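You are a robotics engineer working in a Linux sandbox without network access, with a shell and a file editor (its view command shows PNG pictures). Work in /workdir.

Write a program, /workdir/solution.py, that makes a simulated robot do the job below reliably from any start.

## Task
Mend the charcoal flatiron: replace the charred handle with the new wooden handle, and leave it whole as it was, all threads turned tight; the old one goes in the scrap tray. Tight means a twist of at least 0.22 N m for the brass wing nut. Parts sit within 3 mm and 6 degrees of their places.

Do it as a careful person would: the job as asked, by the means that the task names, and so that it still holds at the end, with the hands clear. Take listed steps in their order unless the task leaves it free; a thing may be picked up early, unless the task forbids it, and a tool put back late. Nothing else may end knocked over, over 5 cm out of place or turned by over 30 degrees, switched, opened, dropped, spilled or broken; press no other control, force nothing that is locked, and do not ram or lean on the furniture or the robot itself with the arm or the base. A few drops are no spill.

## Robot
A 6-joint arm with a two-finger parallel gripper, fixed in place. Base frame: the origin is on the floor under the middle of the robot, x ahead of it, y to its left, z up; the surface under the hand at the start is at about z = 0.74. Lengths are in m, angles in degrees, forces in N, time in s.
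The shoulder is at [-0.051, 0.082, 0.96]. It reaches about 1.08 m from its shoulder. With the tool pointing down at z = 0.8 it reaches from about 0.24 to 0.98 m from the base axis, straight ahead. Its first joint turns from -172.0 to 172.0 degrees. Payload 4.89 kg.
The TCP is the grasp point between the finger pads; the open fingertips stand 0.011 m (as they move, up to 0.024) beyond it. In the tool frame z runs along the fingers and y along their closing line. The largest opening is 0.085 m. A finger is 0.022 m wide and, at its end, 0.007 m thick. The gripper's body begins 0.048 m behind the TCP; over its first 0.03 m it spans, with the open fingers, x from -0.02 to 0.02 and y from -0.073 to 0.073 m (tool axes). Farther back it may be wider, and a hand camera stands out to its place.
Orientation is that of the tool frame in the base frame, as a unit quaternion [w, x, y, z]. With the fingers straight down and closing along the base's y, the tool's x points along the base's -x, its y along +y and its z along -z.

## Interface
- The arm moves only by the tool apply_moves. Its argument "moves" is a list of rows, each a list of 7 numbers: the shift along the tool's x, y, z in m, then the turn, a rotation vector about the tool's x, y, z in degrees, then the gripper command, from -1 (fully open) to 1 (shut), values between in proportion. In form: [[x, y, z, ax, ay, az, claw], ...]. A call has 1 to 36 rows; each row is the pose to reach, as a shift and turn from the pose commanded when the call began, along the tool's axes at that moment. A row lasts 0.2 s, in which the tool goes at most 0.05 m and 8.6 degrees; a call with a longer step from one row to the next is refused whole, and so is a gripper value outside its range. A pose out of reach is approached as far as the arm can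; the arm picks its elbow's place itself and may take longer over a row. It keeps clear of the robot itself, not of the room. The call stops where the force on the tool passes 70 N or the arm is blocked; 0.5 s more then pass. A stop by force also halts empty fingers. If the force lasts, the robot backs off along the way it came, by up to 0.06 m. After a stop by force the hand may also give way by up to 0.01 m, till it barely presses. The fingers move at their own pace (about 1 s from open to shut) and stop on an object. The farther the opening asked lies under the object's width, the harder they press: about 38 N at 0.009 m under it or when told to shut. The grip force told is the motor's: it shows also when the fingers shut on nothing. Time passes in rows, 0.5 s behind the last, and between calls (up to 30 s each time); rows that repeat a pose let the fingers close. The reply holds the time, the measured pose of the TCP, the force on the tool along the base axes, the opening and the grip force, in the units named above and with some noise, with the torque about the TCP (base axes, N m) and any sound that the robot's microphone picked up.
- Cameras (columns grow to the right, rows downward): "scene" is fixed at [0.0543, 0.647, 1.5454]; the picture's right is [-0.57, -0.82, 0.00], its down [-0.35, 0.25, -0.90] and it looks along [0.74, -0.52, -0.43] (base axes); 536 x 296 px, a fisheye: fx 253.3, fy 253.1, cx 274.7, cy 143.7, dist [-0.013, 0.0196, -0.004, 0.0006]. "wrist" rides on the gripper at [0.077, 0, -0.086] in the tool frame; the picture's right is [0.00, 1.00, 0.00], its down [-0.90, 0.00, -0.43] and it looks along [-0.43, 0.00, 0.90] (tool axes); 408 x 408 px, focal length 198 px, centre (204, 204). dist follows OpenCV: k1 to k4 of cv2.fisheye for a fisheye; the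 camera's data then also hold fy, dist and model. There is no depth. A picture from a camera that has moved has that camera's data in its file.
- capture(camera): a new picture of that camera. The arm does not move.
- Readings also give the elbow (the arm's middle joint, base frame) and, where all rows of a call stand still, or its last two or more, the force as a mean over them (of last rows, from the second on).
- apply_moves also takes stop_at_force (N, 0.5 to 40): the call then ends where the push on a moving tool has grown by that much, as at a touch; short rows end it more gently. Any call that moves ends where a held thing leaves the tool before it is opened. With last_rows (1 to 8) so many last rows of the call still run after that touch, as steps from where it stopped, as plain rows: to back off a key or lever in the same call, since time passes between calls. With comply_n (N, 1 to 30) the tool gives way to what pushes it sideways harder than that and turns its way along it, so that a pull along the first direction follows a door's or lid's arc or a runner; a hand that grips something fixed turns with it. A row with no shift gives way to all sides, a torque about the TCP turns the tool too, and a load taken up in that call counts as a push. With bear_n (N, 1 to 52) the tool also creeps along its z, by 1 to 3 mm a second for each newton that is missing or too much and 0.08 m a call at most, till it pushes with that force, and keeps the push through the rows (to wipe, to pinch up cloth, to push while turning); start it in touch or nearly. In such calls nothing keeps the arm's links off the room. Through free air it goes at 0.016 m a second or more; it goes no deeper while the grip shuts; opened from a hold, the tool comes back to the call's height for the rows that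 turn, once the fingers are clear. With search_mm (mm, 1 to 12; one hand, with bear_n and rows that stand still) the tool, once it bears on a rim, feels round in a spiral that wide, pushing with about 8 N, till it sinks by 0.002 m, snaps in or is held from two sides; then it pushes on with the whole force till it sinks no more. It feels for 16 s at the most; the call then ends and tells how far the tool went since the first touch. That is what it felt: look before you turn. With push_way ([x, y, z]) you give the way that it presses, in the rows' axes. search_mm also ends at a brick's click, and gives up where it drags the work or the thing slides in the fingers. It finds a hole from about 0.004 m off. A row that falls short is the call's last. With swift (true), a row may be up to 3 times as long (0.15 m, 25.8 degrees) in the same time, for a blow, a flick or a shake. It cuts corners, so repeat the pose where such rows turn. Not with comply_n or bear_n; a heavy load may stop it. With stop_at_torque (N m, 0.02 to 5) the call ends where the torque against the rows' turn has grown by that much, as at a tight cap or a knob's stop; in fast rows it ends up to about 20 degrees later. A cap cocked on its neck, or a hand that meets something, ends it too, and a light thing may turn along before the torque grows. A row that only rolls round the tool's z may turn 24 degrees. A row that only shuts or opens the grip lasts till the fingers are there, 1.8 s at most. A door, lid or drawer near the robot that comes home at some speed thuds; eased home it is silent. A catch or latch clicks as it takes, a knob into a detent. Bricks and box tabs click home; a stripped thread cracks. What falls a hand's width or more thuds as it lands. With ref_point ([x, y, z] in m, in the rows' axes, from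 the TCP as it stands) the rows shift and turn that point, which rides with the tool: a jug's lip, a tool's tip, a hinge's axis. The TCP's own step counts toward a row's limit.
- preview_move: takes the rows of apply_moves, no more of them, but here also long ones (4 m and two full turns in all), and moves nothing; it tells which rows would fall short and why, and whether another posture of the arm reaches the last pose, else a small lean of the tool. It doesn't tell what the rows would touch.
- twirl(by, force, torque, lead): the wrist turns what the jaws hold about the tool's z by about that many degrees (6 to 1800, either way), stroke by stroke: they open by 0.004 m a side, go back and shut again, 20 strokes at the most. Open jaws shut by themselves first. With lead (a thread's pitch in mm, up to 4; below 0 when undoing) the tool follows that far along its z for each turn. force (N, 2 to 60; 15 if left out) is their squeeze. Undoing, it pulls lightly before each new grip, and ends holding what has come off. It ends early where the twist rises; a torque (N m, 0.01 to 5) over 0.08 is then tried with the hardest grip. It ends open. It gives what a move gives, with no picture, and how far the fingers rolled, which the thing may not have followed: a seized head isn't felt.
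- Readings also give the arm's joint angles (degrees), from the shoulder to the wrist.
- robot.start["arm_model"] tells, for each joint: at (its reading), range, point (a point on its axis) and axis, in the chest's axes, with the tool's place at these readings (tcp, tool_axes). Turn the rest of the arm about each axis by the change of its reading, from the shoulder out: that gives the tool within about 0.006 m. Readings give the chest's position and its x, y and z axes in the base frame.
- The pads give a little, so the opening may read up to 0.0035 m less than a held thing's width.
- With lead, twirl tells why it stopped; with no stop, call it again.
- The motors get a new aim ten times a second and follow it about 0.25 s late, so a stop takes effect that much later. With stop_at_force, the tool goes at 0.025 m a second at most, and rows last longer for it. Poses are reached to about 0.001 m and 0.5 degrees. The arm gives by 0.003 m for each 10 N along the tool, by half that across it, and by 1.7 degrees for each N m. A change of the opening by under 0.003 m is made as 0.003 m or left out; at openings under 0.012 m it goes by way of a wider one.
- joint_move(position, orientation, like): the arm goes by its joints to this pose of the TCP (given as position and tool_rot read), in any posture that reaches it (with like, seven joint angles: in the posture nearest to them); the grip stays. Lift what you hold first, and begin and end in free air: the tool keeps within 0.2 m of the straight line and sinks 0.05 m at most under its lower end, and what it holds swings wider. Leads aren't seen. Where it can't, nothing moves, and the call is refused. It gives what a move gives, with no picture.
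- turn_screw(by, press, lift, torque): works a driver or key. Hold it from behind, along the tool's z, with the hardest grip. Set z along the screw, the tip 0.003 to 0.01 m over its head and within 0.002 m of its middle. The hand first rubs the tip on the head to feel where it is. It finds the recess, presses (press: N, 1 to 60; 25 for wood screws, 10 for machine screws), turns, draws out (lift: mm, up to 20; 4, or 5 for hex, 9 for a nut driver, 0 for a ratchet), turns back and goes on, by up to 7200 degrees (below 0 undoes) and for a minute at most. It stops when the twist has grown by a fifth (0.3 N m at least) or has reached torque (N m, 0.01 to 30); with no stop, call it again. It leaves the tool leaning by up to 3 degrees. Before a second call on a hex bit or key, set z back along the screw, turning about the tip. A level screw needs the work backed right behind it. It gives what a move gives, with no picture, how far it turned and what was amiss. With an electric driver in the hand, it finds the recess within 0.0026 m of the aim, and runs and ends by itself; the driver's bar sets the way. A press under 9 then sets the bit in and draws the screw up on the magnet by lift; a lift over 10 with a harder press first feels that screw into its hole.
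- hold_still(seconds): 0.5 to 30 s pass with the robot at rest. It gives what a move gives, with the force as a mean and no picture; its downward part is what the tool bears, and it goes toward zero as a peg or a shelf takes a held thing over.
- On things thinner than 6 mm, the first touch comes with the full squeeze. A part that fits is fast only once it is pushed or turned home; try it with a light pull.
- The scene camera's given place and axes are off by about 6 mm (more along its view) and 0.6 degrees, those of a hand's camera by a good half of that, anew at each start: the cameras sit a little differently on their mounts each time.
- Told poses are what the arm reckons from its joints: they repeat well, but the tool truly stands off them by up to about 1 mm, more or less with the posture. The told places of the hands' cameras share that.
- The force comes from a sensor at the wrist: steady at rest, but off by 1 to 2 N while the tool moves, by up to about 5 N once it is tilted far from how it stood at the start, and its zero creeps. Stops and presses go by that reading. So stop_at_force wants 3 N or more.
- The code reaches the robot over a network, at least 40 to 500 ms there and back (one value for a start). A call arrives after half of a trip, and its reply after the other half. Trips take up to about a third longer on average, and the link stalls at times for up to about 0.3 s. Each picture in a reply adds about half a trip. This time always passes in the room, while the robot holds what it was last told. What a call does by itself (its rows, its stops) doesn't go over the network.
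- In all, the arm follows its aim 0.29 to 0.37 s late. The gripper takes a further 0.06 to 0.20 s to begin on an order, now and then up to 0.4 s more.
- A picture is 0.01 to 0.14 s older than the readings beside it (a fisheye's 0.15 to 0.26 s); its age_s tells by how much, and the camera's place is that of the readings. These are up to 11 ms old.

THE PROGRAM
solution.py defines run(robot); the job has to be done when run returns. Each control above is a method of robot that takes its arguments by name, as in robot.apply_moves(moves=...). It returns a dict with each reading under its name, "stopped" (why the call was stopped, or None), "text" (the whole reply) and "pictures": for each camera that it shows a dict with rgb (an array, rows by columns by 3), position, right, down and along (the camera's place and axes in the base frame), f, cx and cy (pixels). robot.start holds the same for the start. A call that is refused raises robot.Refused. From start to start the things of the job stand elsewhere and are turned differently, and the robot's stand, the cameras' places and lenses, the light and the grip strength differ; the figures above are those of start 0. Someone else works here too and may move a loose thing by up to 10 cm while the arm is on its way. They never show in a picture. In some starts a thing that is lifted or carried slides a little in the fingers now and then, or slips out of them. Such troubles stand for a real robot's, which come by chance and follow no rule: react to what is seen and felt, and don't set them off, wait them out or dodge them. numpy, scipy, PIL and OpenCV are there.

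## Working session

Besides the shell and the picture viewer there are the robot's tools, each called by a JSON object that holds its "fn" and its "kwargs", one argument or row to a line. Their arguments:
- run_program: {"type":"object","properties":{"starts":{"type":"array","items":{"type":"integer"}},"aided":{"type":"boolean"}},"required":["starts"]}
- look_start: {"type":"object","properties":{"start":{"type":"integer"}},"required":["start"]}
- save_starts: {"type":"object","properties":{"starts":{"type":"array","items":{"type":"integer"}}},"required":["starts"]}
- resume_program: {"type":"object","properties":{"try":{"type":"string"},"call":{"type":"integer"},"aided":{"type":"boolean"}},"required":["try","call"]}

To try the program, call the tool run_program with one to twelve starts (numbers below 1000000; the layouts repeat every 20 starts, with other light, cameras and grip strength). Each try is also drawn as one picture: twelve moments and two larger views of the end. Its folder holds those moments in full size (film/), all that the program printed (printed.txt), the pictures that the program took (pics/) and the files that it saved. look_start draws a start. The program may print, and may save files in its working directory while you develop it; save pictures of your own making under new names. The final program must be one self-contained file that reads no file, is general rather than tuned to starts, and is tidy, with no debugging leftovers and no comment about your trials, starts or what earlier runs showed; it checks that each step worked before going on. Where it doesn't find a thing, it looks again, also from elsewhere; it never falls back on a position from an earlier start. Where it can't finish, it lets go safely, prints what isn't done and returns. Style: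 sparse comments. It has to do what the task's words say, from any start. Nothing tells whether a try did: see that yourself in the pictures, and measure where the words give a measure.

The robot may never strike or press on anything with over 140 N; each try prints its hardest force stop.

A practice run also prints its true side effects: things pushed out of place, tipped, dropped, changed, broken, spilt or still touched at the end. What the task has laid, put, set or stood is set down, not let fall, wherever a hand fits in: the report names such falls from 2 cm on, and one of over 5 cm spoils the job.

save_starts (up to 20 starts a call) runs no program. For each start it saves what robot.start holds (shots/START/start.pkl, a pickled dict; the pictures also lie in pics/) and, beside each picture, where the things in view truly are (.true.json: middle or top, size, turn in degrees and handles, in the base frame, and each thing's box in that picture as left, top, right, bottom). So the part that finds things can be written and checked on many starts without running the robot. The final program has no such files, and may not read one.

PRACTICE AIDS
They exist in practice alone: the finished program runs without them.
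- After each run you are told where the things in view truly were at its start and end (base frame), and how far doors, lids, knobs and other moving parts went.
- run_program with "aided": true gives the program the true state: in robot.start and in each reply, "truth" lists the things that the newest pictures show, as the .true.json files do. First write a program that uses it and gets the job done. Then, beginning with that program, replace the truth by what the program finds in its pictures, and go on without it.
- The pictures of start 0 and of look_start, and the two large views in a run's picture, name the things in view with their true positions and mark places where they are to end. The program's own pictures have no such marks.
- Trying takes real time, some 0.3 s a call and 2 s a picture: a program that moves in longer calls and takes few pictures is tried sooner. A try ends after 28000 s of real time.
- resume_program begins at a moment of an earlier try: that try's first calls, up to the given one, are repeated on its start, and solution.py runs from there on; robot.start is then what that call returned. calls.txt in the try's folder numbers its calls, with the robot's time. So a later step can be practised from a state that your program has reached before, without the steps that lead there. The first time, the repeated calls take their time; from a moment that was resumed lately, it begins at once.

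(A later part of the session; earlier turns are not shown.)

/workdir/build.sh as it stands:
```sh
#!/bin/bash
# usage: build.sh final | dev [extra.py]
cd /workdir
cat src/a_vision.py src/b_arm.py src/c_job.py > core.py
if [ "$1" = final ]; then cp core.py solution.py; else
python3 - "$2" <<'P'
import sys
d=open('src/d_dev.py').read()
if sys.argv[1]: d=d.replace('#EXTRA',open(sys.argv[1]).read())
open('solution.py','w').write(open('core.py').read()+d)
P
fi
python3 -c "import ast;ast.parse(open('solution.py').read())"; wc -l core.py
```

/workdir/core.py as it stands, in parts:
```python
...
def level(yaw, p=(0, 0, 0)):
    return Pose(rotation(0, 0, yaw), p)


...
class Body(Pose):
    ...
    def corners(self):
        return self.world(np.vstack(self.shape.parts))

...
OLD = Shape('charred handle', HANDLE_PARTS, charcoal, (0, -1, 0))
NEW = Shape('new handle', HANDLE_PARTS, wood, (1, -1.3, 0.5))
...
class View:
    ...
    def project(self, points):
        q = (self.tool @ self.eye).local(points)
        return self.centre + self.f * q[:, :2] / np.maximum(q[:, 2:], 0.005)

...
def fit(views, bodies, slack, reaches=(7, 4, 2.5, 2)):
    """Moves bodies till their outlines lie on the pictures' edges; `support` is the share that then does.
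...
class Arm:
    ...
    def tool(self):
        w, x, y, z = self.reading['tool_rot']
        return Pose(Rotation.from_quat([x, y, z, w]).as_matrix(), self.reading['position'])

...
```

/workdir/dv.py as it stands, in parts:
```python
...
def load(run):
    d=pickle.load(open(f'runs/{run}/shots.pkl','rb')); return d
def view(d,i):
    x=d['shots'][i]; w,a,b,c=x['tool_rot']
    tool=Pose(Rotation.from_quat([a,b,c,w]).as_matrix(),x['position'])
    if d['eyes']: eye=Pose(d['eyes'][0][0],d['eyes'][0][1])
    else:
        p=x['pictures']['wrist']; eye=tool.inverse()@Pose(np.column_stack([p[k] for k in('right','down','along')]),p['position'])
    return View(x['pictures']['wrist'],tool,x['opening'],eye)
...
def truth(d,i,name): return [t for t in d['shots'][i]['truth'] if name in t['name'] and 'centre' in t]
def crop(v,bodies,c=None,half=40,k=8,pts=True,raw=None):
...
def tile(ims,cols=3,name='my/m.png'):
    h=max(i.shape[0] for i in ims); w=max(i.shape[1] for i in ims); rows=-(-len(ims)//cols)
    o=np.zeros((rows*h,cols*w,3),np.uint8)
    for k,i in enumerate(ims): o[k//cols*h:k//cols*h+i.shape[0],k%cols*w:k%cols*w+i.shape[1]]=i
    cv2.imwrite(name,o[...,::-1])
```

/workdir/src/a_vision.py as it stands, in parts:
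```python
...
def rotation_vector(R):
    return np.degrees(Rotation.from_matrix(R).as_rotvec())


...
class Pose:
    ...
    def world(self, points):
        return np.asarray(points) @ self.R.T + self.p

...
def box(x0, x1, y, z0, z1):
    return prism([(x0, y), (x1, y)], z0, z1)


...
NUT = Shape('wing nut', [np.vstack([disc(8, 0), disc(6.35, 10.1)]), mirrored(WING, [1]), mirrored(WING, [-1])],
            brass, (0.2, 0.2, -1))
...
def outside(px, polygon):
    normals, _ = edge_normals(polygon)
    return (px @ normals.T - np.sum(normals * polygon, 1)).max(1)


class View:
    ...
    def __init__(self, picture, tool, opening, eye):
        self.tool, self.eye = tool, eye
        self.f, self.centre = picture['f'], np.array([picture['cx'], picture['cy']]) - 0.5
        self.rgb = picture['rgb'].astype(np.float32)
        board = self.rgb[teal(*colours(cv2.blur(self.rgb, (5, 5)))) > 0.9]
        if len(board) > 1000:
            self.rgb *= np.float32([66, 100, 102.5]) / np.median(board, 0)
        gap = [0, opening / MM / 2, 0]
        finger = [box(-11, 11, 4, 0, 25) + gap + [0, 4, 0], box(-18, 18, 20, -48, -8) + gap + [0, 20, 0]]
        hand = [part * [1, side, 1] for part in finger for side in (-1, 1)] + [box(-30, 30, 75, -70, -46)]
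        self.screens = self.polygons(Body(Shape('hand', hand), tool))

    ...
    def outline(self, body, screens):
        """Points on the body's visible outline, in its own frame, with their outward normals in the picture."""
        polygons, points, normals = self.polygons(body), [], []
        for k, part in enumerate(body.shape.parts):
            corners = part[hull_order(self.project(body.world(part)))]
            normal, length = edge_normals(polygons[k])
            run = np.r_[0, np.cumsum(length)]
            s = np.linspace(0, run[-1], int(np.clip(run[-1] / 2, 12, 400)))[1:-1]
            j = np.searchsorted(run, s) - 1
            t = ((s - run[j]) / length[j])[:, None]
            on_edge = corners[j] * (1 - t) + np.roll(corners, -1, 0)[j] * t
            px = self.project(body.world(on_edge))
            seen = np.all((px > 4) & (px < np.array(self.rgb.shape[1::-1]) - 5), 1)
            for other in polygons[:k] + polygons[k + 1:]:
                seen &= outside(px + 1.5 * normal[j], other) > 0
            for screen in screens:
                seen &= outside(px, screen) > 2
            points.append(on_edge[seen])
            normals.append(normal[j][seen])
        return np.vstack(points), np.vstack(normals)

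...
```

View /workdir/my/m.png

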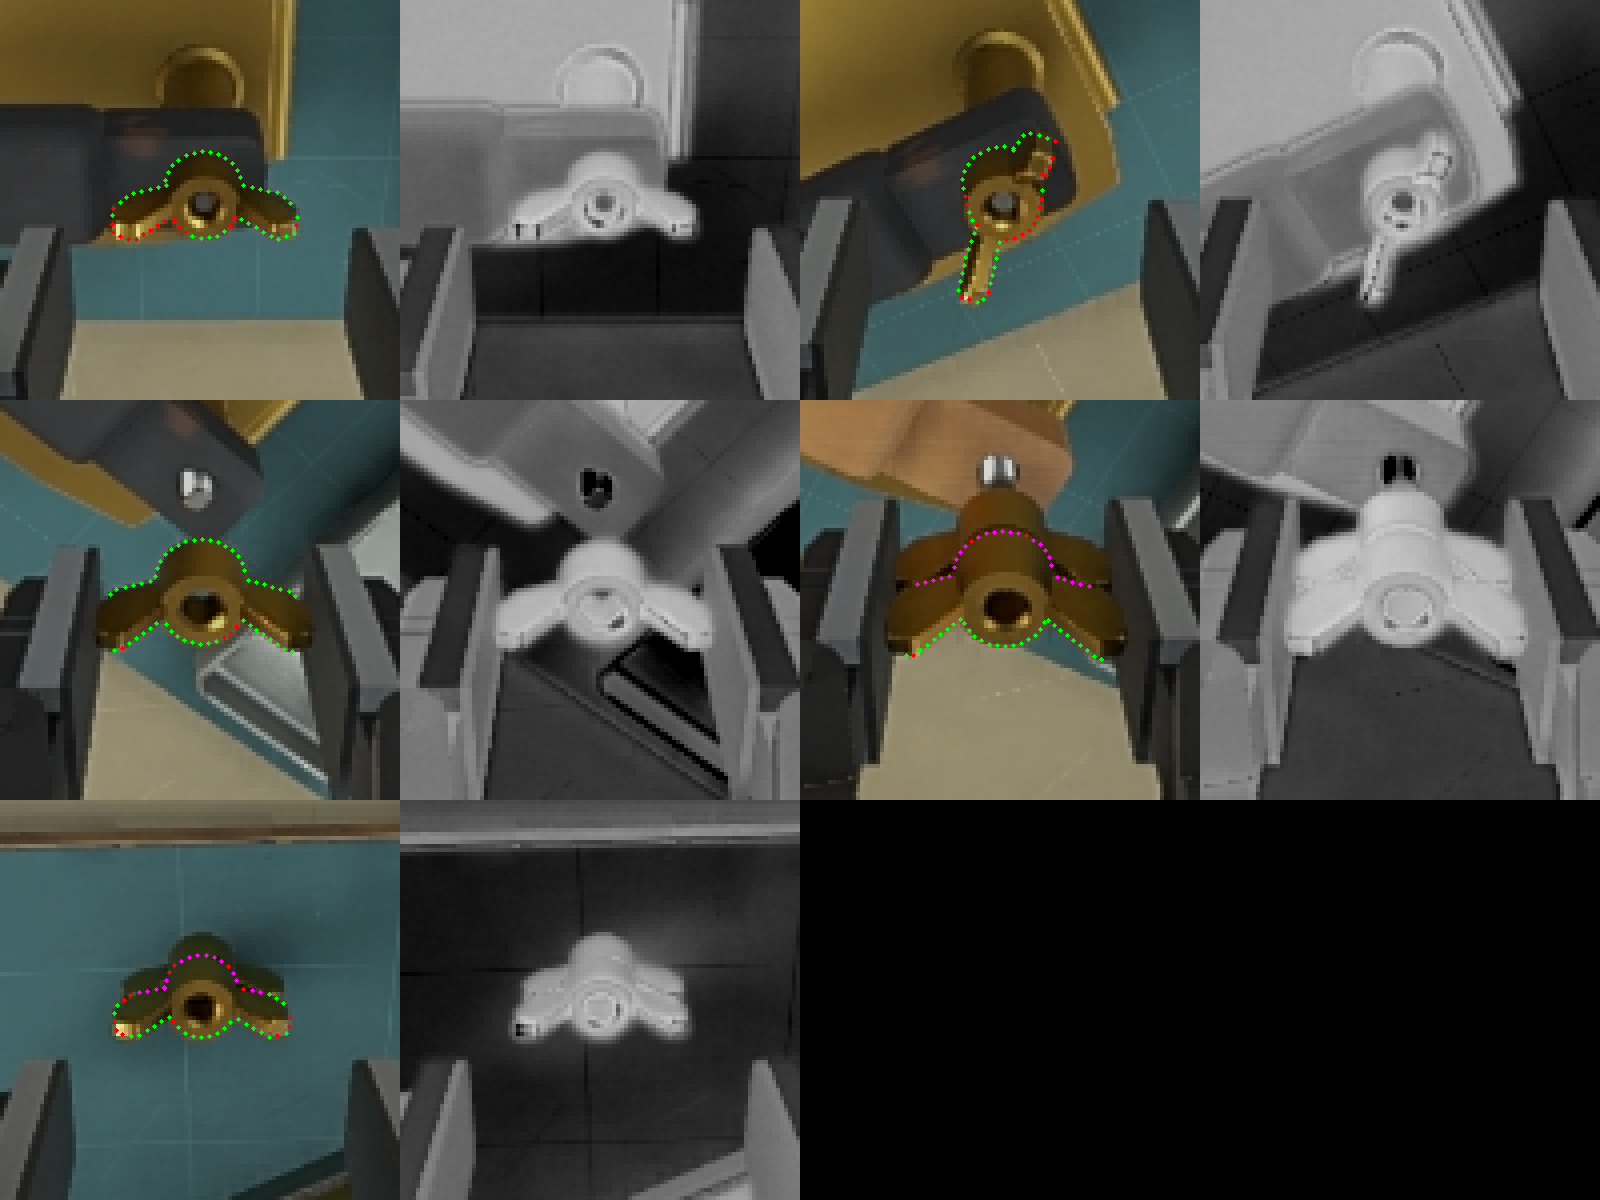

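```bash
cd /workdir && for s in 1 7 14; do echo == $s; grep -A1 -E "SHOT" runs/013_start$s/log.txt | grep -E "handle p" | cut -c1-140 | awk '!/survey/' ; grep -E "iron flat" runs/013_start$s/log.txt | sed -n 2,4p | cut -c1-100; grep -E "held " runs/013_start$s/log.txt | head -4; done; grep -E "handle p" runs/013_start7/log.txt | cut -c1-140
cat > t1.py <<'E'
from dv import *
ims=[]
d=load('013_start0')
for idx,name,shape in ((21,'new',NEW),(22,'new',NEW),(25,'new',NEW),(26,'new',NEW),(19,'charred',OLD),(16,'charred',OLD)):
    v=view(d,idx); print(d['shots'][idx]['tag'])
    t=truth(d,idx,name)[0]; b=Body(shape,level(t['yaw'],np.array(t['centre'])-[0,0,.0104]))
    fit([v],[b],{b:(2,2,2,3,3,1)},(4,3,2,2)); print(b.support,b.tilt)
    c=v.project(b.corners()); lo,hi=np.clip(c.min(0),0,408),np.clip(c.max(0),0,408); h=int((hi-lo).max()/2+10)
    ims.append(cv2.resize(crop(v,[b],c=(lo+hi)/2,half=h,k=4),(520,520),interpolation=cv2.INTER_AREA))
tile(ims,3)
E
python3 t1.py
```

```text
== 1
      fit charred handle p[ 376.9 -645.1  871.1] y-0.0 t3.1 s0.83  TRUE d[-0.1  0.3 -0.5] y0.0 t0
      fit charred handle p[ 376.1 -645.5  870.1] y179.9 t0.0 s0.96  TRUE d[-0.9  0.5 -1.5] y0.0 t0
      fit charred handle p[ 606.3 -652.4  924.6] y89.6 t1.5 s0.93  TRUE d[ 0.4  0.3 -2. ] y-90.0 t0
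      fit charred handle p[ 604.5 -671.4  753.1] y89.7 t1.1 s0.90  TRUE d[-0.4 -0.6 -2.6] y-90.0 t0
      fit new handle p[ 142.9 -736.   751. ] y134.8 t0.1 s0.94  TRUE d[-0.1 -0.  -0.6] y-45.0 t0
      fit new handle p[ 143.1 -736.   751. ] y134.8 t0.1 s0.97  TRUE d[ 0.1  0.  -0.6] y-45.0 t0
      fit new handle p[ 375.6 -645.6  905.1] y179.8 t0.8 s0.83  TRUE d[-0.2  0.4 -2.5] y0.0 t0
      iron flatiron p[ 376.1 -645.   871.4] y179.9 t0.0 s0.97  TRUE d[0.3 0.  2.6] y0.0 t0 | tray sc
      iron flatiron p[ 376.6 -645.   871.4] y179.9 t0.0 s0.92  TRUE d[0.8 0.  2.6] y0.0 t0 | tray sc
      iron flatiron p[ 376.3 -644.8  871.4] y179.8 t0.0 s0.93  TRUE d[0.5 0.2 2.6] y0.0 t0 | tray sc
      held [-0.1 -0.2 28.8] [ 127.2 -126.6   -0.2]
      held [-0.2 -0.4 28.1] [ 127.5 -125.2    0.5]
      held [-0.6 -0.1 26.5] [  0.  178.7  -0.5]
      held [-0.1 -0.  27.8] [ -0.2 179.   -0.4]
== 7
      fit charred handle p[476.5 704.6 870.9] y0.1 t0.6 s0.88  TRUE d[ 0.5  0.7 -0.7] y0.0 t0
      fit charred handle p[477.2 704.2 870.8] y-179.8 t0.0 s0.80  TRUE d[ 1.2  0.2 -0.8] y0.0 t0
      fit charred handle p[705.9 702.5 922.2] y-89.4 t0.6 s0.61  TRUE d[-0.1  1.6 -2.4] y90.0 t0
      fit charred handle p[705.3 706.1 753.4] y-90.0 t0.8 s0.88  TRUE d[ 0.2  1.9 -2.2] y90.0 t0
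      fit new handle p[297.1 608.9 752. ] y75.8 t0.8 s0.93  TRUE d[ 0.2 -0.2  0.4] y76.0 t0
      fit new handle p[297.1 609.3 751.4] y75.8 t0.8 s0.95  TRUE d[ 0.3  0.2 -0.2] y76.0 t0
      fit new handle p[476.3 705.4 906.5] y-179.5 t1.5 s0.78  TRUE d[ 0.5  0.6 -1.1] y-180.0 t0
      iron flatiron p[476.3 705.1 872.1] y-179.8 t0.0 s0.93  TRUE d[-0.5  0.   3.3] y0.0 t0 | tray s
      iron flatiron p[476.4 705.3 872.1] y-179.8 t0.0 s0.92  TRUE d[-0.4  0.2  3.3] y0.0 t0 | tray s
      iron flatiron p[476.4 705.2 872.1] y-179.8 t0.0 s0.93  TRUE d[-0.4  0.1  3.3] y0.0 t0 | tray s
      held [ 0.9 -0.2 27. ] [ 1.272e+02 -1.259e+02 -1.000e-01]
      held [ 0.4 -0.2 27.7] [ 127.4 -125.3    0.4]
      held [ 6.7  0.2 29.7] [175.3  -0.2 -39.6]
      held [-0.   0.  26.5] [  0.2 178.7  -1.4]
== 14
      fit charred handle p[376.4 703.6 872.8] y-0.2 t5.1 s0.78  TRUE d[ 0.4 -0.5  1.1] y0.0 t0
      fit charred handle p[375.4 704.3 870.7] y179.7 t0.0 s0.80  TRUE d[-0.6 -0.7 -0.9] y0.0 t0
      fit charred handle p[608.5 699.  926.2] y89.7 t2.0 s0.65  TRUE d[0.6 0.7 0.5] y-90.0 t0
      fit charred handle p[605.8 703.4 754. ] y90.2 t1.4 s0.87  TRUE d[ 0.7  1.2 -1.6] y-90.0 t0
      fit new handle p[103.8 769.4 752.3] y12.0 t0.5 s0.88  TRUE d[0.7 0.4 0.7] y12.0 t0
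      fit new handle p[103.9 769.2 752.4] y11.9 t0.5 s0.95  TRUE d[0.9 0.2 0.8] y12.0 t0
      fit new handle p[377.3 704.3 907.1] y179.8 t1.4 s0.79  TRUE d[ 0.5  0.1 -0.5] y-180.0 t0
      iron flatiron p[377.2 704.9 872.6] y179.8 t0.0 s0.94  TRUE d[ 0.4 -0.1  3.8] y0.0 t0 | tray sc
      iron flatiron p[376.9 705.  872.6] y-180.0 t0.0 s0.91  TRUE d[ 0.1 -0.1  3.8] y0.0 t0 | tray s
      iron flatiron p[377.1 705.2 872.6] y180.0 t0.0 s0.94  TRUE d[0.3 0.2 3.8] y0.0 t0 | tray scrap
      held [-0.3  0.1 27.5] [ 127.6 -125.     0.9]
      held [-0.   0.1 27.8] [ 127.2 -126.    -0.2]
      held [ 2.8 -0.1 26.6] [   0.3 -166.9    0.6]
      held [ 0.3 -0.2 26. ] [ -0.5 178.9   1.1]
      fit new handle p[295.9 608.9 759.6] y75.3 t4.4 s0.84  TRUE d[-1.9  0.   8. ] y76.0 t0
      fit new handle p[313.6 679.4 760.1] y76.4 t5.9 s0.47  TRUE d[15.5 70.4  8.4] y76.0 t0
      fit new handle p[276.6 534.7 761.6] y74.6 t6.4 s0.28  TRUE d[-21.4 -73.7  10. ] y76.0 t0
      fit new handle p[298.7 609.3 752. ] y75.2 t5.4 s0.83  TRUE d[0.7 0.3 0.3] y76.0 t0
      fit new handle p[ 343.  1061.2  759.5] y0.5 t0.1 s0.48  TRUE d[ 46.1 452.2   7.9] y76.0 t0
      fit new handle p[ 428.3 1061.9  759.2] y0.6 t0.4 s0.35  TRUE d[131.4 452.9   7.6] y76.0 t0
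      fit new handle p[ 512.4 1063.7  757.5] y-0.1 t1.5 s0.21  TRUE d[215.4 455.    5.9] y76.0 t0
      fit new handle p[299.2 609.  753. ] y74.6 t5.1 s0.83  TRUE d[ 1.3 -0.3  1.3] y76.0 t0
      fit new handle p[ 351.5 1061.1  758.1] y0.5 t0.6 s0.46  TRUE d[ 54.5 452.    6.5] y76.0 t0
      fit new handle p[ 461.1 1060.3  760.2] y-0.7 t2.3 s0.47  TRUE d[163.9 450.9   8.6] y76.0 t0
      fit new handle p[ 539.2 1063.1  757.4] y3.0 t2.9 s0.26  TRUE d[242.7 454.3   5.7] y76.0 t0
      fit new handle p[298.7 609.5 751.7] y75.4 t4.7 s0.85  TRUE d[0.8 0.5 0. ] y76.0 t0
      fit new handle p[ 344.5 1061.3  758. ] y0.6 t2.3 s0.49  TRUE d[ 47.6 452.7   6.4] y76.0 t0
      fit new handle p[ 423.9 1059.8  760.4] y1.5 t1.7 s0.48  TRUE d[127.1 450.6   8.8] y76.0 t0
      fit new handle p[ 538.4 1063.4  756.9] y3.0 t3.7 s0.28  TRUE d[241.8 455.    5.3] y76.0 t0
      fit charred handle p[727.9 805.7 748.7] y175.4 t6.2 s0.22  TRUE d[ 251.5  100.7 -123. ] y0.0 t0
      fit charred handle p[770.5 674.7 748.6] y89.8 t44.4 s0.64  TRUE d[ 301.8  -29.3 -125.9] y0.0 t0
      fit charred handle p[476.8 703.3 870.3] y0.7 t10.4 s0.85  TRUE d[ 0.9  1.2 -1.5] y0.0 t0
      fit charred handle p[468.1 710.5 855.2] y-3.2 t9.4 s0.57  TRUE d[ -9.3   7.5 -16.6] y0.0 t0
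      fit charred handle p[476.5 704.6 870.9] y0.1 t0.6 s0.88  TRUE d[ 0.5  0.7 -0.7] y0.0 t0
      fit charred handle p[477.2 704.2 870.8] y-179.8 t0.0 s0.80  TRUE d[ 1.2  0.2 -0.8] y0.0 t0
      fit charred handle p[705.9 702.5 922.2] y-89.4 t0.6 s0.61  TRUE d[-0.1  1.6 -2.4] y90.0 t0
      fit charred handle p[705.9 702.5 922.2] y-89.4 t0.6 s0.62  TRUE d[-0.1  1.6 -2.4] y90.0 t0
      fit charred handle p[705.3 706.1 753.4] y-90.0 t0.8 s0.88  TRUE d[ 0.2  1.9 -2.2] y90.0 t0
      fit new handle p[298.7 609.2 752.4] y75.3 t5.0 s0.83  TRUE d[0.8 0.1 0.7] y76.0 t0
      fit new handle p[ 341.3 1061.3  758.9] y0.3 t2.0 s0.53  TRUE d[ 44.3 452.7   7.3] y76.0 t0
      fit new handle p[ 425.3 1061.6  759.5] y0.2 t1.0 s0.46  TRUE d[128.3 452.8   7.9] y76.0 t0
      fit new handle p[ 513.4 1061.4  758.5] y-0.8 t2.8 s0.14  TRUE d[216.4 452.9   6.9] y76.0 t0
      fit new handle p[298.7 609.2 752.4] y75.3 t5.0 s0.83  TRUE d[0.8 0.1 0.7] y76.0 t0
      fit new handle p[ 341.3 1061.3  758.9] y0.3 t2.0 s0.53  TRUE d[ 44.3 452.7   7.3] y76.0 t0
      fit new handle p[ 425.3 1061.6  759.5] y0.2 t1.0 s0.46  TRUE d[128.3 452.8   7.9] y76.0 t0
      fit new handle p[ 513.4 1061.4  758.5] y-0.8 t2.8 s0.14  TRUE d[216.4 452.9   6.9] y76.0 t0
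      fit new handle p[0. 0. 0.] y0.0 t0.0 s0.00
      fit new handle p[0. 0. 0.] y0.0 t0.0 s0.00
      fit new handle p[297.1 608.9 752. ] y75.8 t0.8 s0.93  TRUE d[ 0.2 -0.2  0.4] y76.0 t0
      fit new handle p[297.1 609.3 751.4] y75.8 t0.8 s0.95  TRUE d[ 0.3  0.2 -0.2] y76.0 t0
      fit new handle p[476.3 705.4 906.5] y-179.5 t1.5 s0.78  TRUE d[ 0.5  0.6 -1.1] y-180.0 t0
      fit new handle p[476.3 705.4 906.5] y-179.5 t1.5 s0.79  TRUE d[ 0.5  0.6 -1.1] y-180.0 t0
      fit new handle p[477.  705.5 871.2] y-179.8 t1.7 s0.70  TRUE d[-0.1  0.2 -0.4] y-180.0 t0
      fit new handle p[ 342.2 1062.4  757.6] y-0.2 t2.7 s0.47  TRUE d[-134.8  357.9 -114. ] y-180.0 t0
      fit new handle p[ 428.6 1062.3  757.9] y-0.1 t3.0 s0.26  TRUE d[ -48.5  357.8 -113.7] y-180.0 t0
      fit new handle p[ 513.1 1062.2  757.6] y-0.3 t5.2 s0.24  TRUE d[  36.1  358.1 -114.1] y-180.0 t0
      fit new handle p[ 608.4 1076.5  755.8] y12.3 t4.3 s0.05  TRUE d[ 132.2  371.6 -115.9] y-180.0 t0
      fit new handle p[ 344.9 1063.1  757.4] y-0.0 t2.0 s0.47  TRUE d[-132.1  358.4 -114.2] y-180.0 t0
      fit new handle p[ 428.3 1062.5  757.6] y0.0 t3.7 s0.27  TRUE d[ -48.8  358.2 -114.1] y-180.0 t0
      fit new handle p[ 512.2 1062.3  758.4] y-0.0 t3.2 s0.24  TRUE d[  35.1  357.9 -113.2] y-180.0 t0
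      fit new handle p[ 608.1 1076.9  755.5] y12.3 t3.9 s0.03  TRUE d[ 131.7  372.  -116.2] y-180.0 t0
      fit new handle p[ 341.  1060.9  757.1] y0.2 t4.6 s0.49  TRUE d[-136.1  356.7 -114.5] y-180.0 t0
      fit new handle p[ 425.  1060.7  758.6] y-0.1 t1.8 s0.38  TRUE d[ -52.1  356.  -113. ] y-180.0 t0
      fit new handle p[ 509.5 1060.8  758.1] y-0.2 t3.5 s0.20  TRUE d[  32.4  356.4 -113.5] y-180.0 t0
      fit new handle p[ 605.2 1074.9  754.7] y12.2 t3.8 s0.06  TRUE d[ 128.8  370.1 -116.9] y-180.0 t0
      fit new handle p[ 344.6 1062.   756.5] y0.5 t8.9 s0.59  TRUE d[-132.5  358.6 -115.3] y-180.0 t0
      fit new handle p[ 462.2 1060.9  759. ] y-0.6 t2.1 s0.27  TRUE d[ -14.9  356.3 -112.6] y-180.0 t0
      fit new handle p[ 542.6 1063.   757.4] y3.1 t2.8 s0.17  TRUE d[  66.   358.3 -114.2] y-180.0 t0
      fit new handle p[ 623.6 1067.3  752.1] y160.0 t0.0 s0.00
      fit new handle p[ 341.6 1061.3  756. ] y0.4 t7.8 s0.62  TRUE d[-135.5  357.7 -115.7] y-180.0 t0
      fit new handle p[ 462.2 1061.6  758.6] y0.8 t1.8 s0.38  TRUE d[ -14.7  356.3 -113. ] y-180.0 t0
      fit new handle p[ 604.5 1075.3  755.2] y12.4 t3.5 s0.06  TRUE d[ 128.1  370.5 -116.5] y-180.0 t0
      fit new handle p[ 351.7 1062.4  758.5] y0.8 t1.3 s0.52  TRUE d[-125.2  357.6 -113.1] y-180.0 t0
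      fit new handle p[ 462.2 1063.3  757.9] y-0.2 t1.2 s0.53  TRUE d[ -14.7  358.6 -113.7] y-180.0 t0
      fit new handle p[ 605.9 1061.1  754.6] y-1.8 t2.3 s0.04  TRUE d[ 129.3  356.2 -117. ] y-180.0 t0
      fit new handle p[ 342.7 1061.   759.1] y1.1 t1.3 s0.43  TRUE d[-134.2  356.3 -112.5] y-180.0 t0
      fit new handle p[ 427.7 1061.5  759.9] y0.5 t1.0 s0.22  TRUE d[ -49.3  356.4 -111.7] y-180.0 t0
      fit new handle p[ 510.1 1063.8  756.9] y0.1 t4.9 s0.19  TRUE d[  33.   359.6 -114.8] y-180.0 t0
      fit new handle p[ 604.4 1076.   755.4] y12.2 t4.0 s0.04  TRUE d[ 128.1  371.2 -116.2] y-180.0 t0
      fit new handle p[ 341.6 1062.2  756.8] y-0.1 t7.7 s0.36  TRUE d[-135.5  358.6 -114.9] y-180.0 t0
      fit new handle p[ 424.3 1061.4  760.3] y1.0 t0.8 s0.32  TRUE d[ -52.6  356.2 -111.3] y-180.0 t0
      fit new handle p[ 515.7 1064.2  756.6] y-0.5 t5.2 s0.25  TRUE d[  38.7  360.1 -115. ] y-180.0 t0
      fit new handle p[ 604.9 1076.2  754.8] y11.9 t3.6 s0.05  TRUE d[ 128.5  371.6 -116.8] y-180.0 t0
      fit new handle p[ 338.7 1061.6  757.7] y-0.7 t3.7 s0.55  TRUE d[-138.5  357.2 -113.9] y-180.0 t0
      fit new handle p[ 462.9 1063.4  756.6] y-0.5 t4.5 s0.43  TRUE d[ -14.1  359.2 -115. ] y-180.0 t0
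      fit new handle p[ 605.  1075.9  754.6] y12.3 t3.4 s0.06  TRUE d[ 128.5  371.2 -117. ] y-180.0 t0
      fit new handle p[ 344.5 1062.1  757.7] y0.4 t2.5 s0.49  TRUE d[-132.4  357.5 -113.9] y-180.0 t0
      fit new handle p[ 429.2 1061.6  758.5] y0.0 t0.8 s0.24  TRUE d[ -47.9  356.7 -113.1] y-180.0 t0
      fit new handle p[ 513.9 1061.4  757.3] y-1.2 t4.7 s0.22  TRUE d[  37.   357.2 -114.3] y-180.0 t0
      fit new handle p[ 605.3 1075.7  754.8] y12.7 t3.1 s0.02  TRUE d[ 128.8  370.9 -116.8] y-180.0 t0
      fit new handle p[ 343.7 1059.8  757.4] y0.2 t7.1 s0.57  TRUE d[-133.2  356.1 -114.2] y-180.0 t0
      fit new handle p[ 426.6 1060.   759.1] y0.3 t1.1 s0.22  TRUE d[ -50.3  354.8 -112.5] y-180.0 t0
      fit new handle p[ 509.9 1060.7  756.5] y-0.5 t4.6 s0.22  TRUE d[  32.9  356.5 -115.1] y-180.0 t0
      fit new handle p[ 607.5 1075.5  755.2] y12.5 t3.5 s0.03  TRUE d[ 131.1  370.6 -116.4] y-180.0 t0
      fit new handle p[ 345.7 1060.9  759. ] y-0.1 t1.8 s0.46  TRUE d[-131.5  355.6 -112.6] y-180.0 t0
      fit new handle p[ 428.6 1060.8  760. ] y0.2 t1.2 s0.28  TRUE d[ -48.5  355.6 -111.6] y-180.0 t0
      fit new handle p[ 512.6 1061.3  758.4] y-0.5 t3.3 s0.18  TRUE d[  35.6  356.9 -113.3] y-180.0 t0
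      fit new handle p[ 604.6 1075.7  754.8] y11.9 t3.3 s0.04  TRUE d[ 128.1  370.9 -116.8] y-180.0 t0
      fit new handle p[ 328.4 1061.1  757.7] y-3.7 t4.3 s0.59  TRUE d[-149.1  356.7 -113.9] y-180.0 t0
      fit new handle p[ 424.5 1061.5  758.9] y-0.1 t1.0 s0.37  TRUE d[ -52.7  356.4 -112.7] y-180.0 t0
      fit new handle p[ 514.6 1062.1  757.2] y-0.3 t6.2 s0.31  TRUE d[  37.6  358.3 -114.4] y-180.0 t0
      fit new handle p[ 604.2 1076.4  755.8] y12.8 t3.6 s0.06  TRUE d[ 127.9  371.4 -115.8] y-180.0 t0
      fit new handle p[ 353.3 1060.9  759.6] y0.6 t3.4 s0.47  TRUE d[-123.7  355.3 -112.1] y-180.0 t0
      fit new handle p[ 462.1 1061.4  759.6] y0.3 t0.8 s0.35  TRUE d[ -14.9  356.2 -112. ] y-180.0 t0
      fit new handle p[ 542.6 1063.5  757.3] y2.9 t3.0 s0.20  TRUE d[  66.1  358.7 -114.3] y-180.0 t0
      fit new handle p[ 626.5 1059.1  752.1] y0.0 t0.0 s0.00
fit_new_handle.find_handle.overviews.survey.overview.look_from.look
0.7563025210084033 0.18494490140625927
fit_new_handle.find_handle.look_from.look
0.855072463768116 0.929302811753735
fit_new_handle.look_at_held.look
0.7744360902255639 1.6682458801462785
fit_new_handle.look_from.look
0.5176470588235295 3.067814857613334
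scrap_old_handle.look_at_held.look
0.7664233576642335 2.1036656119910977
scrap_old_handle.find_handle.look_from.look
0.9302325581395349 2.276769431803767
```

View /workdir/my/m.png

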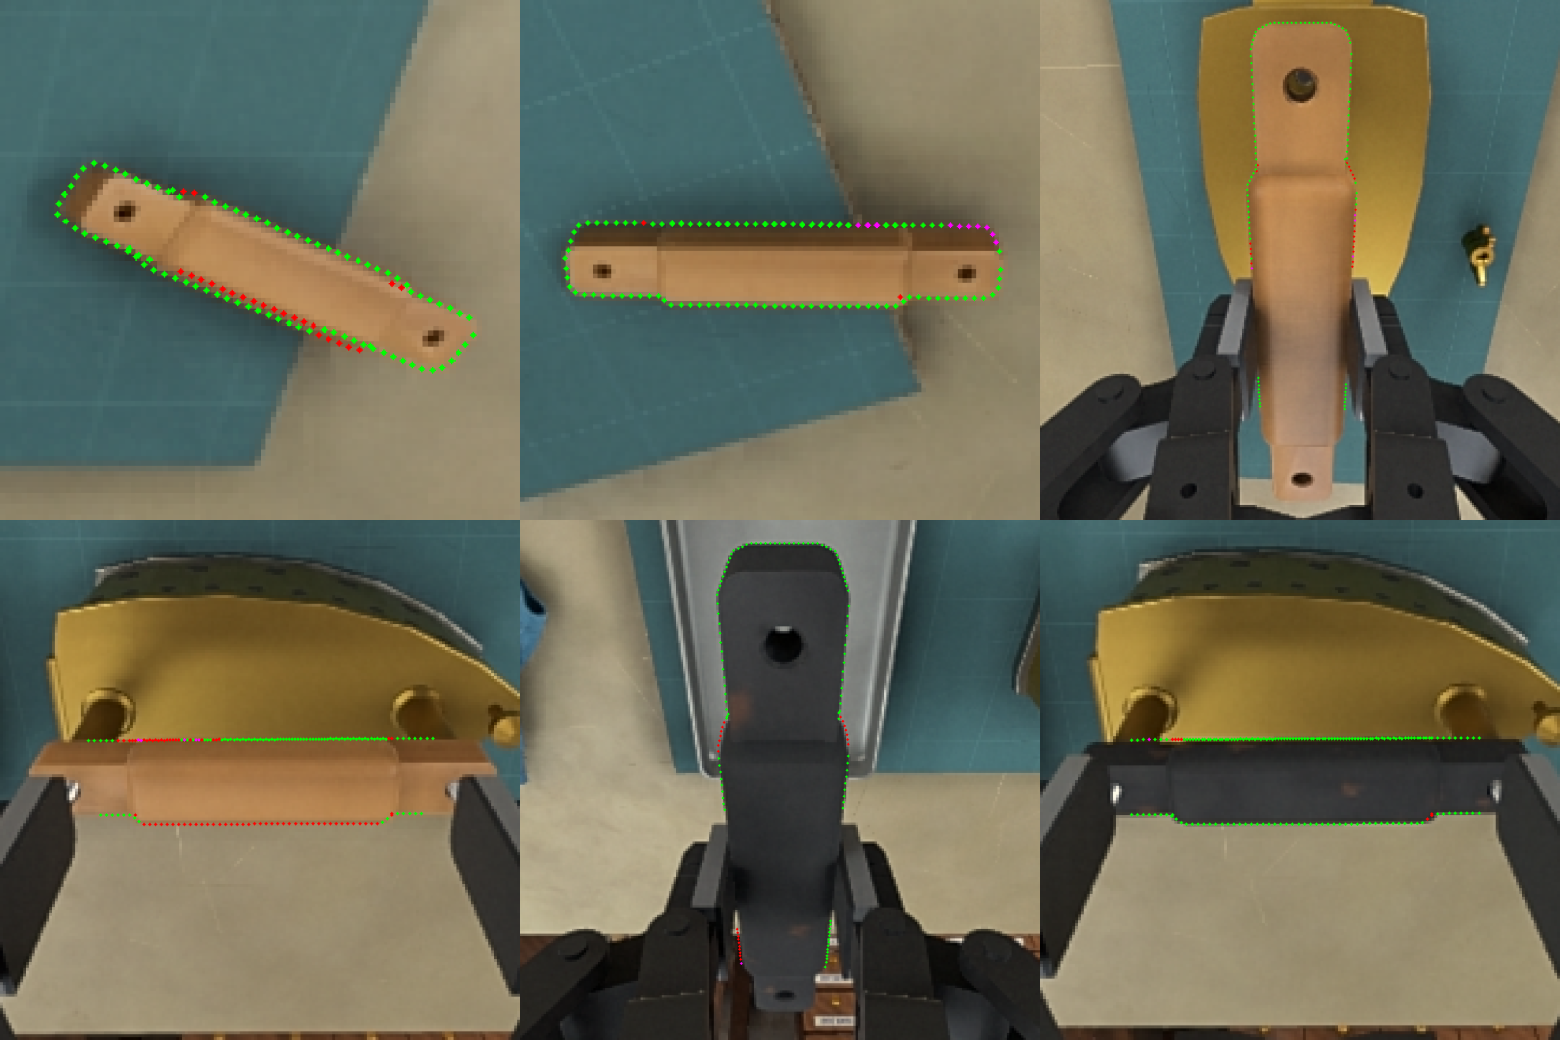

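```bash
cd /workdir && cat > t1.py <<'E'
from dv import *
ims=[]
d=load('013_start0')
for idx in (25,10,24,7):
    v=view(d,idx); print(d['shots'][idx]['opening'])
    im=cv2.resize(np.clip(v.rgb*1.3,0,255).astype(np.uint8),None,fx=2,fy=2)[330:]
    im=np.ascontiguousarray(im)
    for p in v.screens: cv2.polylines(im,[np.int32(p*2-[0,330])],True,(255,0,0))
    ims.append(im)
tile(ims,2)
E
python3 t1.py
```

```text
0.0279
0.0357
0.0468
0.0852
```

View /workdir/my/m.png

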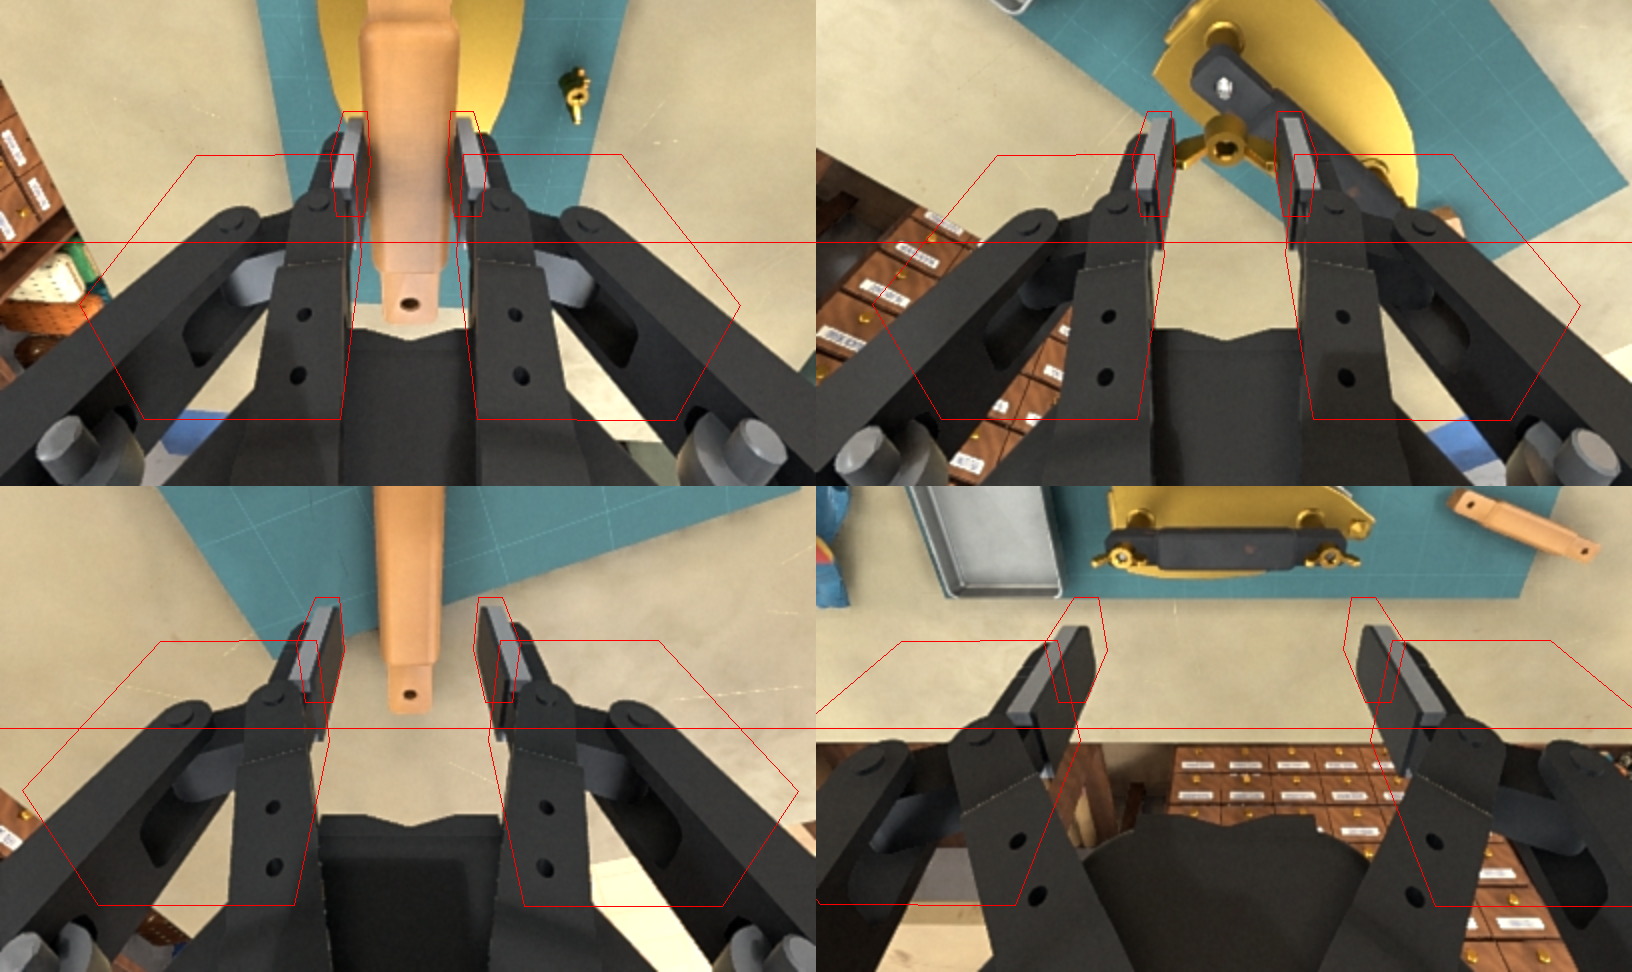

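```bash
cd /workdir && python3 - <<'E'
import re
a=open('src/a_vision.py').read()
a=a.replace("finger = [box(-11, 11, 4, 0, 25) + gap + [0, 4, 0]","finger = [box(-11, 11, 4, -12, 25) + gap + [0, 4, 0]")
a=a.replace("[box(-30, 30, 75, -70, -46)]","[box(-20, 20, 110, -70, -48)]")
a=a.replace("seen &= outside(px + 1.5 * normal[j], other) > 0","seen &= outside(px, other) > -0.3")
open('src/a_vision.py','w').write(a)
E
./build.sh dev; cat > t2.py <<'E'
from dv import *
import glob
for run in ('013_start0','013_start1','013_start7','013_start14'):
    d=load(run)
    for i,s in enumerate(d['shots']):
        tag=s['tag']
        for key,name,shape,h in (('scrap_old_handle.look_at_held','charred',OLD,.0104),('fit_new_handle.look_at_held','new',NEW,.0104),('remove_nut.look_at_held','nut',NUT,.0092),('remove_nut.look_at_stud','nut',NUT,.0092)):
            if key in tag:
                v=view(d,i); t=min(truth(d,i,name),key=lambda t:np.linalg.norm(np.array(t['centre'])-v.tool.p))
                b=Body(shape,level(t['yaw'],np.array(t['centre'])-[0,0,h]))
                sl=(4,1,3,0,6,1.5) if shape is not NUT else (1,4,3,6,0,1.5)
                if 'stud' in key: sl=(.4,.4,2,0,0,12)
                fit([v],[b],{b:sl})
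                print(run,key,'s%.2f'%b.support,np.round((b.world([0,0,h])-t['centre'])*1000,1),np.round(rotation_vector(level(t['yaw']).R.T@b.R),1),t['tilt'], 'tool',round(180-v.tool.tilt,1))
E
python3 t2.py
```

```text
1083 core.py
013_start0 remove_nut.look_at_stud s0.68 [-0.2 -0.1 -1.3] [ 0.   0.  -0.1] 0 tool 0.3
013_start0 remove_nut.look_at_held s0.89 [-0.2 -0.1 -0.7] [-2.3 -0.  -0.3] 0 tool 0.3
013_start0 remove_nut.look_at_stud s0.72 [-0.1 -0.1 -1.3] [0.  0.  0.4] 0 tool 0.1
013_start0 remove_nut.look_at_held s0.89 [-0.1 -0.5 -0.2] [ 0.3  0.  -0.3] 0 tool 0.2
013_start0 scrap_old_handle.look_at_held s0.62 [0.1 0.7 1.2] [ 0.   3.9 -0.6] 0 tool 15.0
013_start0 fit_new_handle.look_at_held s0.83 [-0.2 -0.7 -1.4] [ 0.  -1.5 -0.4] 3 tool 3.1
013_start1 remove_nut.look_at_stud s0.69 [-0.2  0.  -0.8] [0.  0.  0.1] 0 tool 0.3
013_start1 remove_nut.look_at_held s0.84 [-0.5 -0.1 -1.3] [-0.5 -0.  -0.3] 1 tool 0.4
013_start1 remove_nut.look_at_stud s0.65 [-0.2 -0.  -0.8] [ 0.   0.  -0.5] 0 tool 0.2
013_start1 remove_nut.look_at_held s0.82 [-0.6  0.2 -1.5] [-0.1  0.  -0.3] 0 tool 0.3
013_start1 scrap_old_handle.look_at_held s0.93 [ 0.4  0.3 -2.1] [ 0.   1.2 -0.4] 0 tool 0.2
013_start1 fit_new_handle.look_at_held s0.85 [-0.3  0.5 -1.9] [ 0.   1.2 -0.2] 0 tool 0.3
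013_start7 remove_nut.look_at_stud s0.75 [ 0.1 -0.   0. ] [ 0.   0.  -0.3] 0 tool 0.2
013_start7 remove_nut.look_at_held s0.85 [ 0.6 -0.8  0.5] [-0.1 -0.   0.4] 0 tool 0.2
013_start7 remove_nut.look_at_stud s0.75 [ 0.1 -0.  -0.1] [0.  0.  0.1] 0 tool 0.2
013_start7 remove_nut.look_at_held s0.90 [ 0.8 -0.5  0.3] [-0.6  0.   0.2] 0 tool 0.0
013_start7 scrap_old_handle.look_at_held s0.62 [0.5 1.5 0.2] [ 0.  -1.9  0.1] 0 tool 24.8
013_start7 fit_new_handle.look_at_held s0.75 [ 0.5  0.6 -1.3] [ 0.  -0.6  0.6] 0 tool 0.3
013_start14 remove_nut.look_at_stud s0.76 [0.3 0.  0.5] [ 0.   0.  -1.1] 0 tool 0.0
013_start14 remove_nut.look_at_held s0.90 [0.8 0.  0.1] [-0.9  0.   0.1] 0 tool 0.1
013_start14 remove_nut.look_at_stud s0.66 [0.4 0.1 0.2] [ 0.   0.  -1.1] 0 tool 0.2
013_start14 remove_nut.look_at_held s0.89 [-0.1  0.1  0.3] [-0.7  0.  -0.2] 0 tool 0.1
013_start14 scrap_old_handle.look_at_held s0.60 [0.6 0.7 0.6] [ 0.   1.9 -0.3] 0 tool 15.0
013_start14 fit_new_handle.look_at_held s0.77 [ 0.5  0.1 -0.6] [ 0.  -0.9 -0.2] 0 tool 0.3
```

```bash
cd /workdir && cat > t1.py <<'E'
from dv import *
ims=[]
for run,key in (('013_start0','scrap_old_handle.look_at_held'),('013_start7','scrap_old_handle.look_at_held'),('013_start14','scrap_old_handle.look_at_held'),('013_start7','fit_new_handle.look_at_held')):
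    d=load(run)
    idx=[i for i,s in enumerate(d['shots']) if key in s['tag']][0]
    name,shape=('charred',OLD) if 'old' in key else ('new',NEW)
    v=view(d,idx); print(d['shots'][idx]['tag'])
    t=truth(d,idx,name)[0]; b=Body(shape,level(t['yaw'],np.array(t['centre'])-[0,0,.0104]))
    fit([v],[b],{b:(4,1,3,0,6,1.5)}); print(b.support,b.tilt)
    ims.append(crop(v,[b],c=(204,180),half=180,k=3,raw=v.rgb*1.3)[:,340:-340])
tile(ims,4)
E
python3 t1.py
```

```text
scrap_old_handle.look_at_held.look
0.625 3.8654372439186275
scrap_old_handle.look_at_held.look
0.6210526315789474 1.8926672747330247
scrap_old_handle.look_at_held.look
0.6 1.9286731395427237
fit_new_handle.look_at_held.look
0.7544642857142857 0.6195926808623204
```

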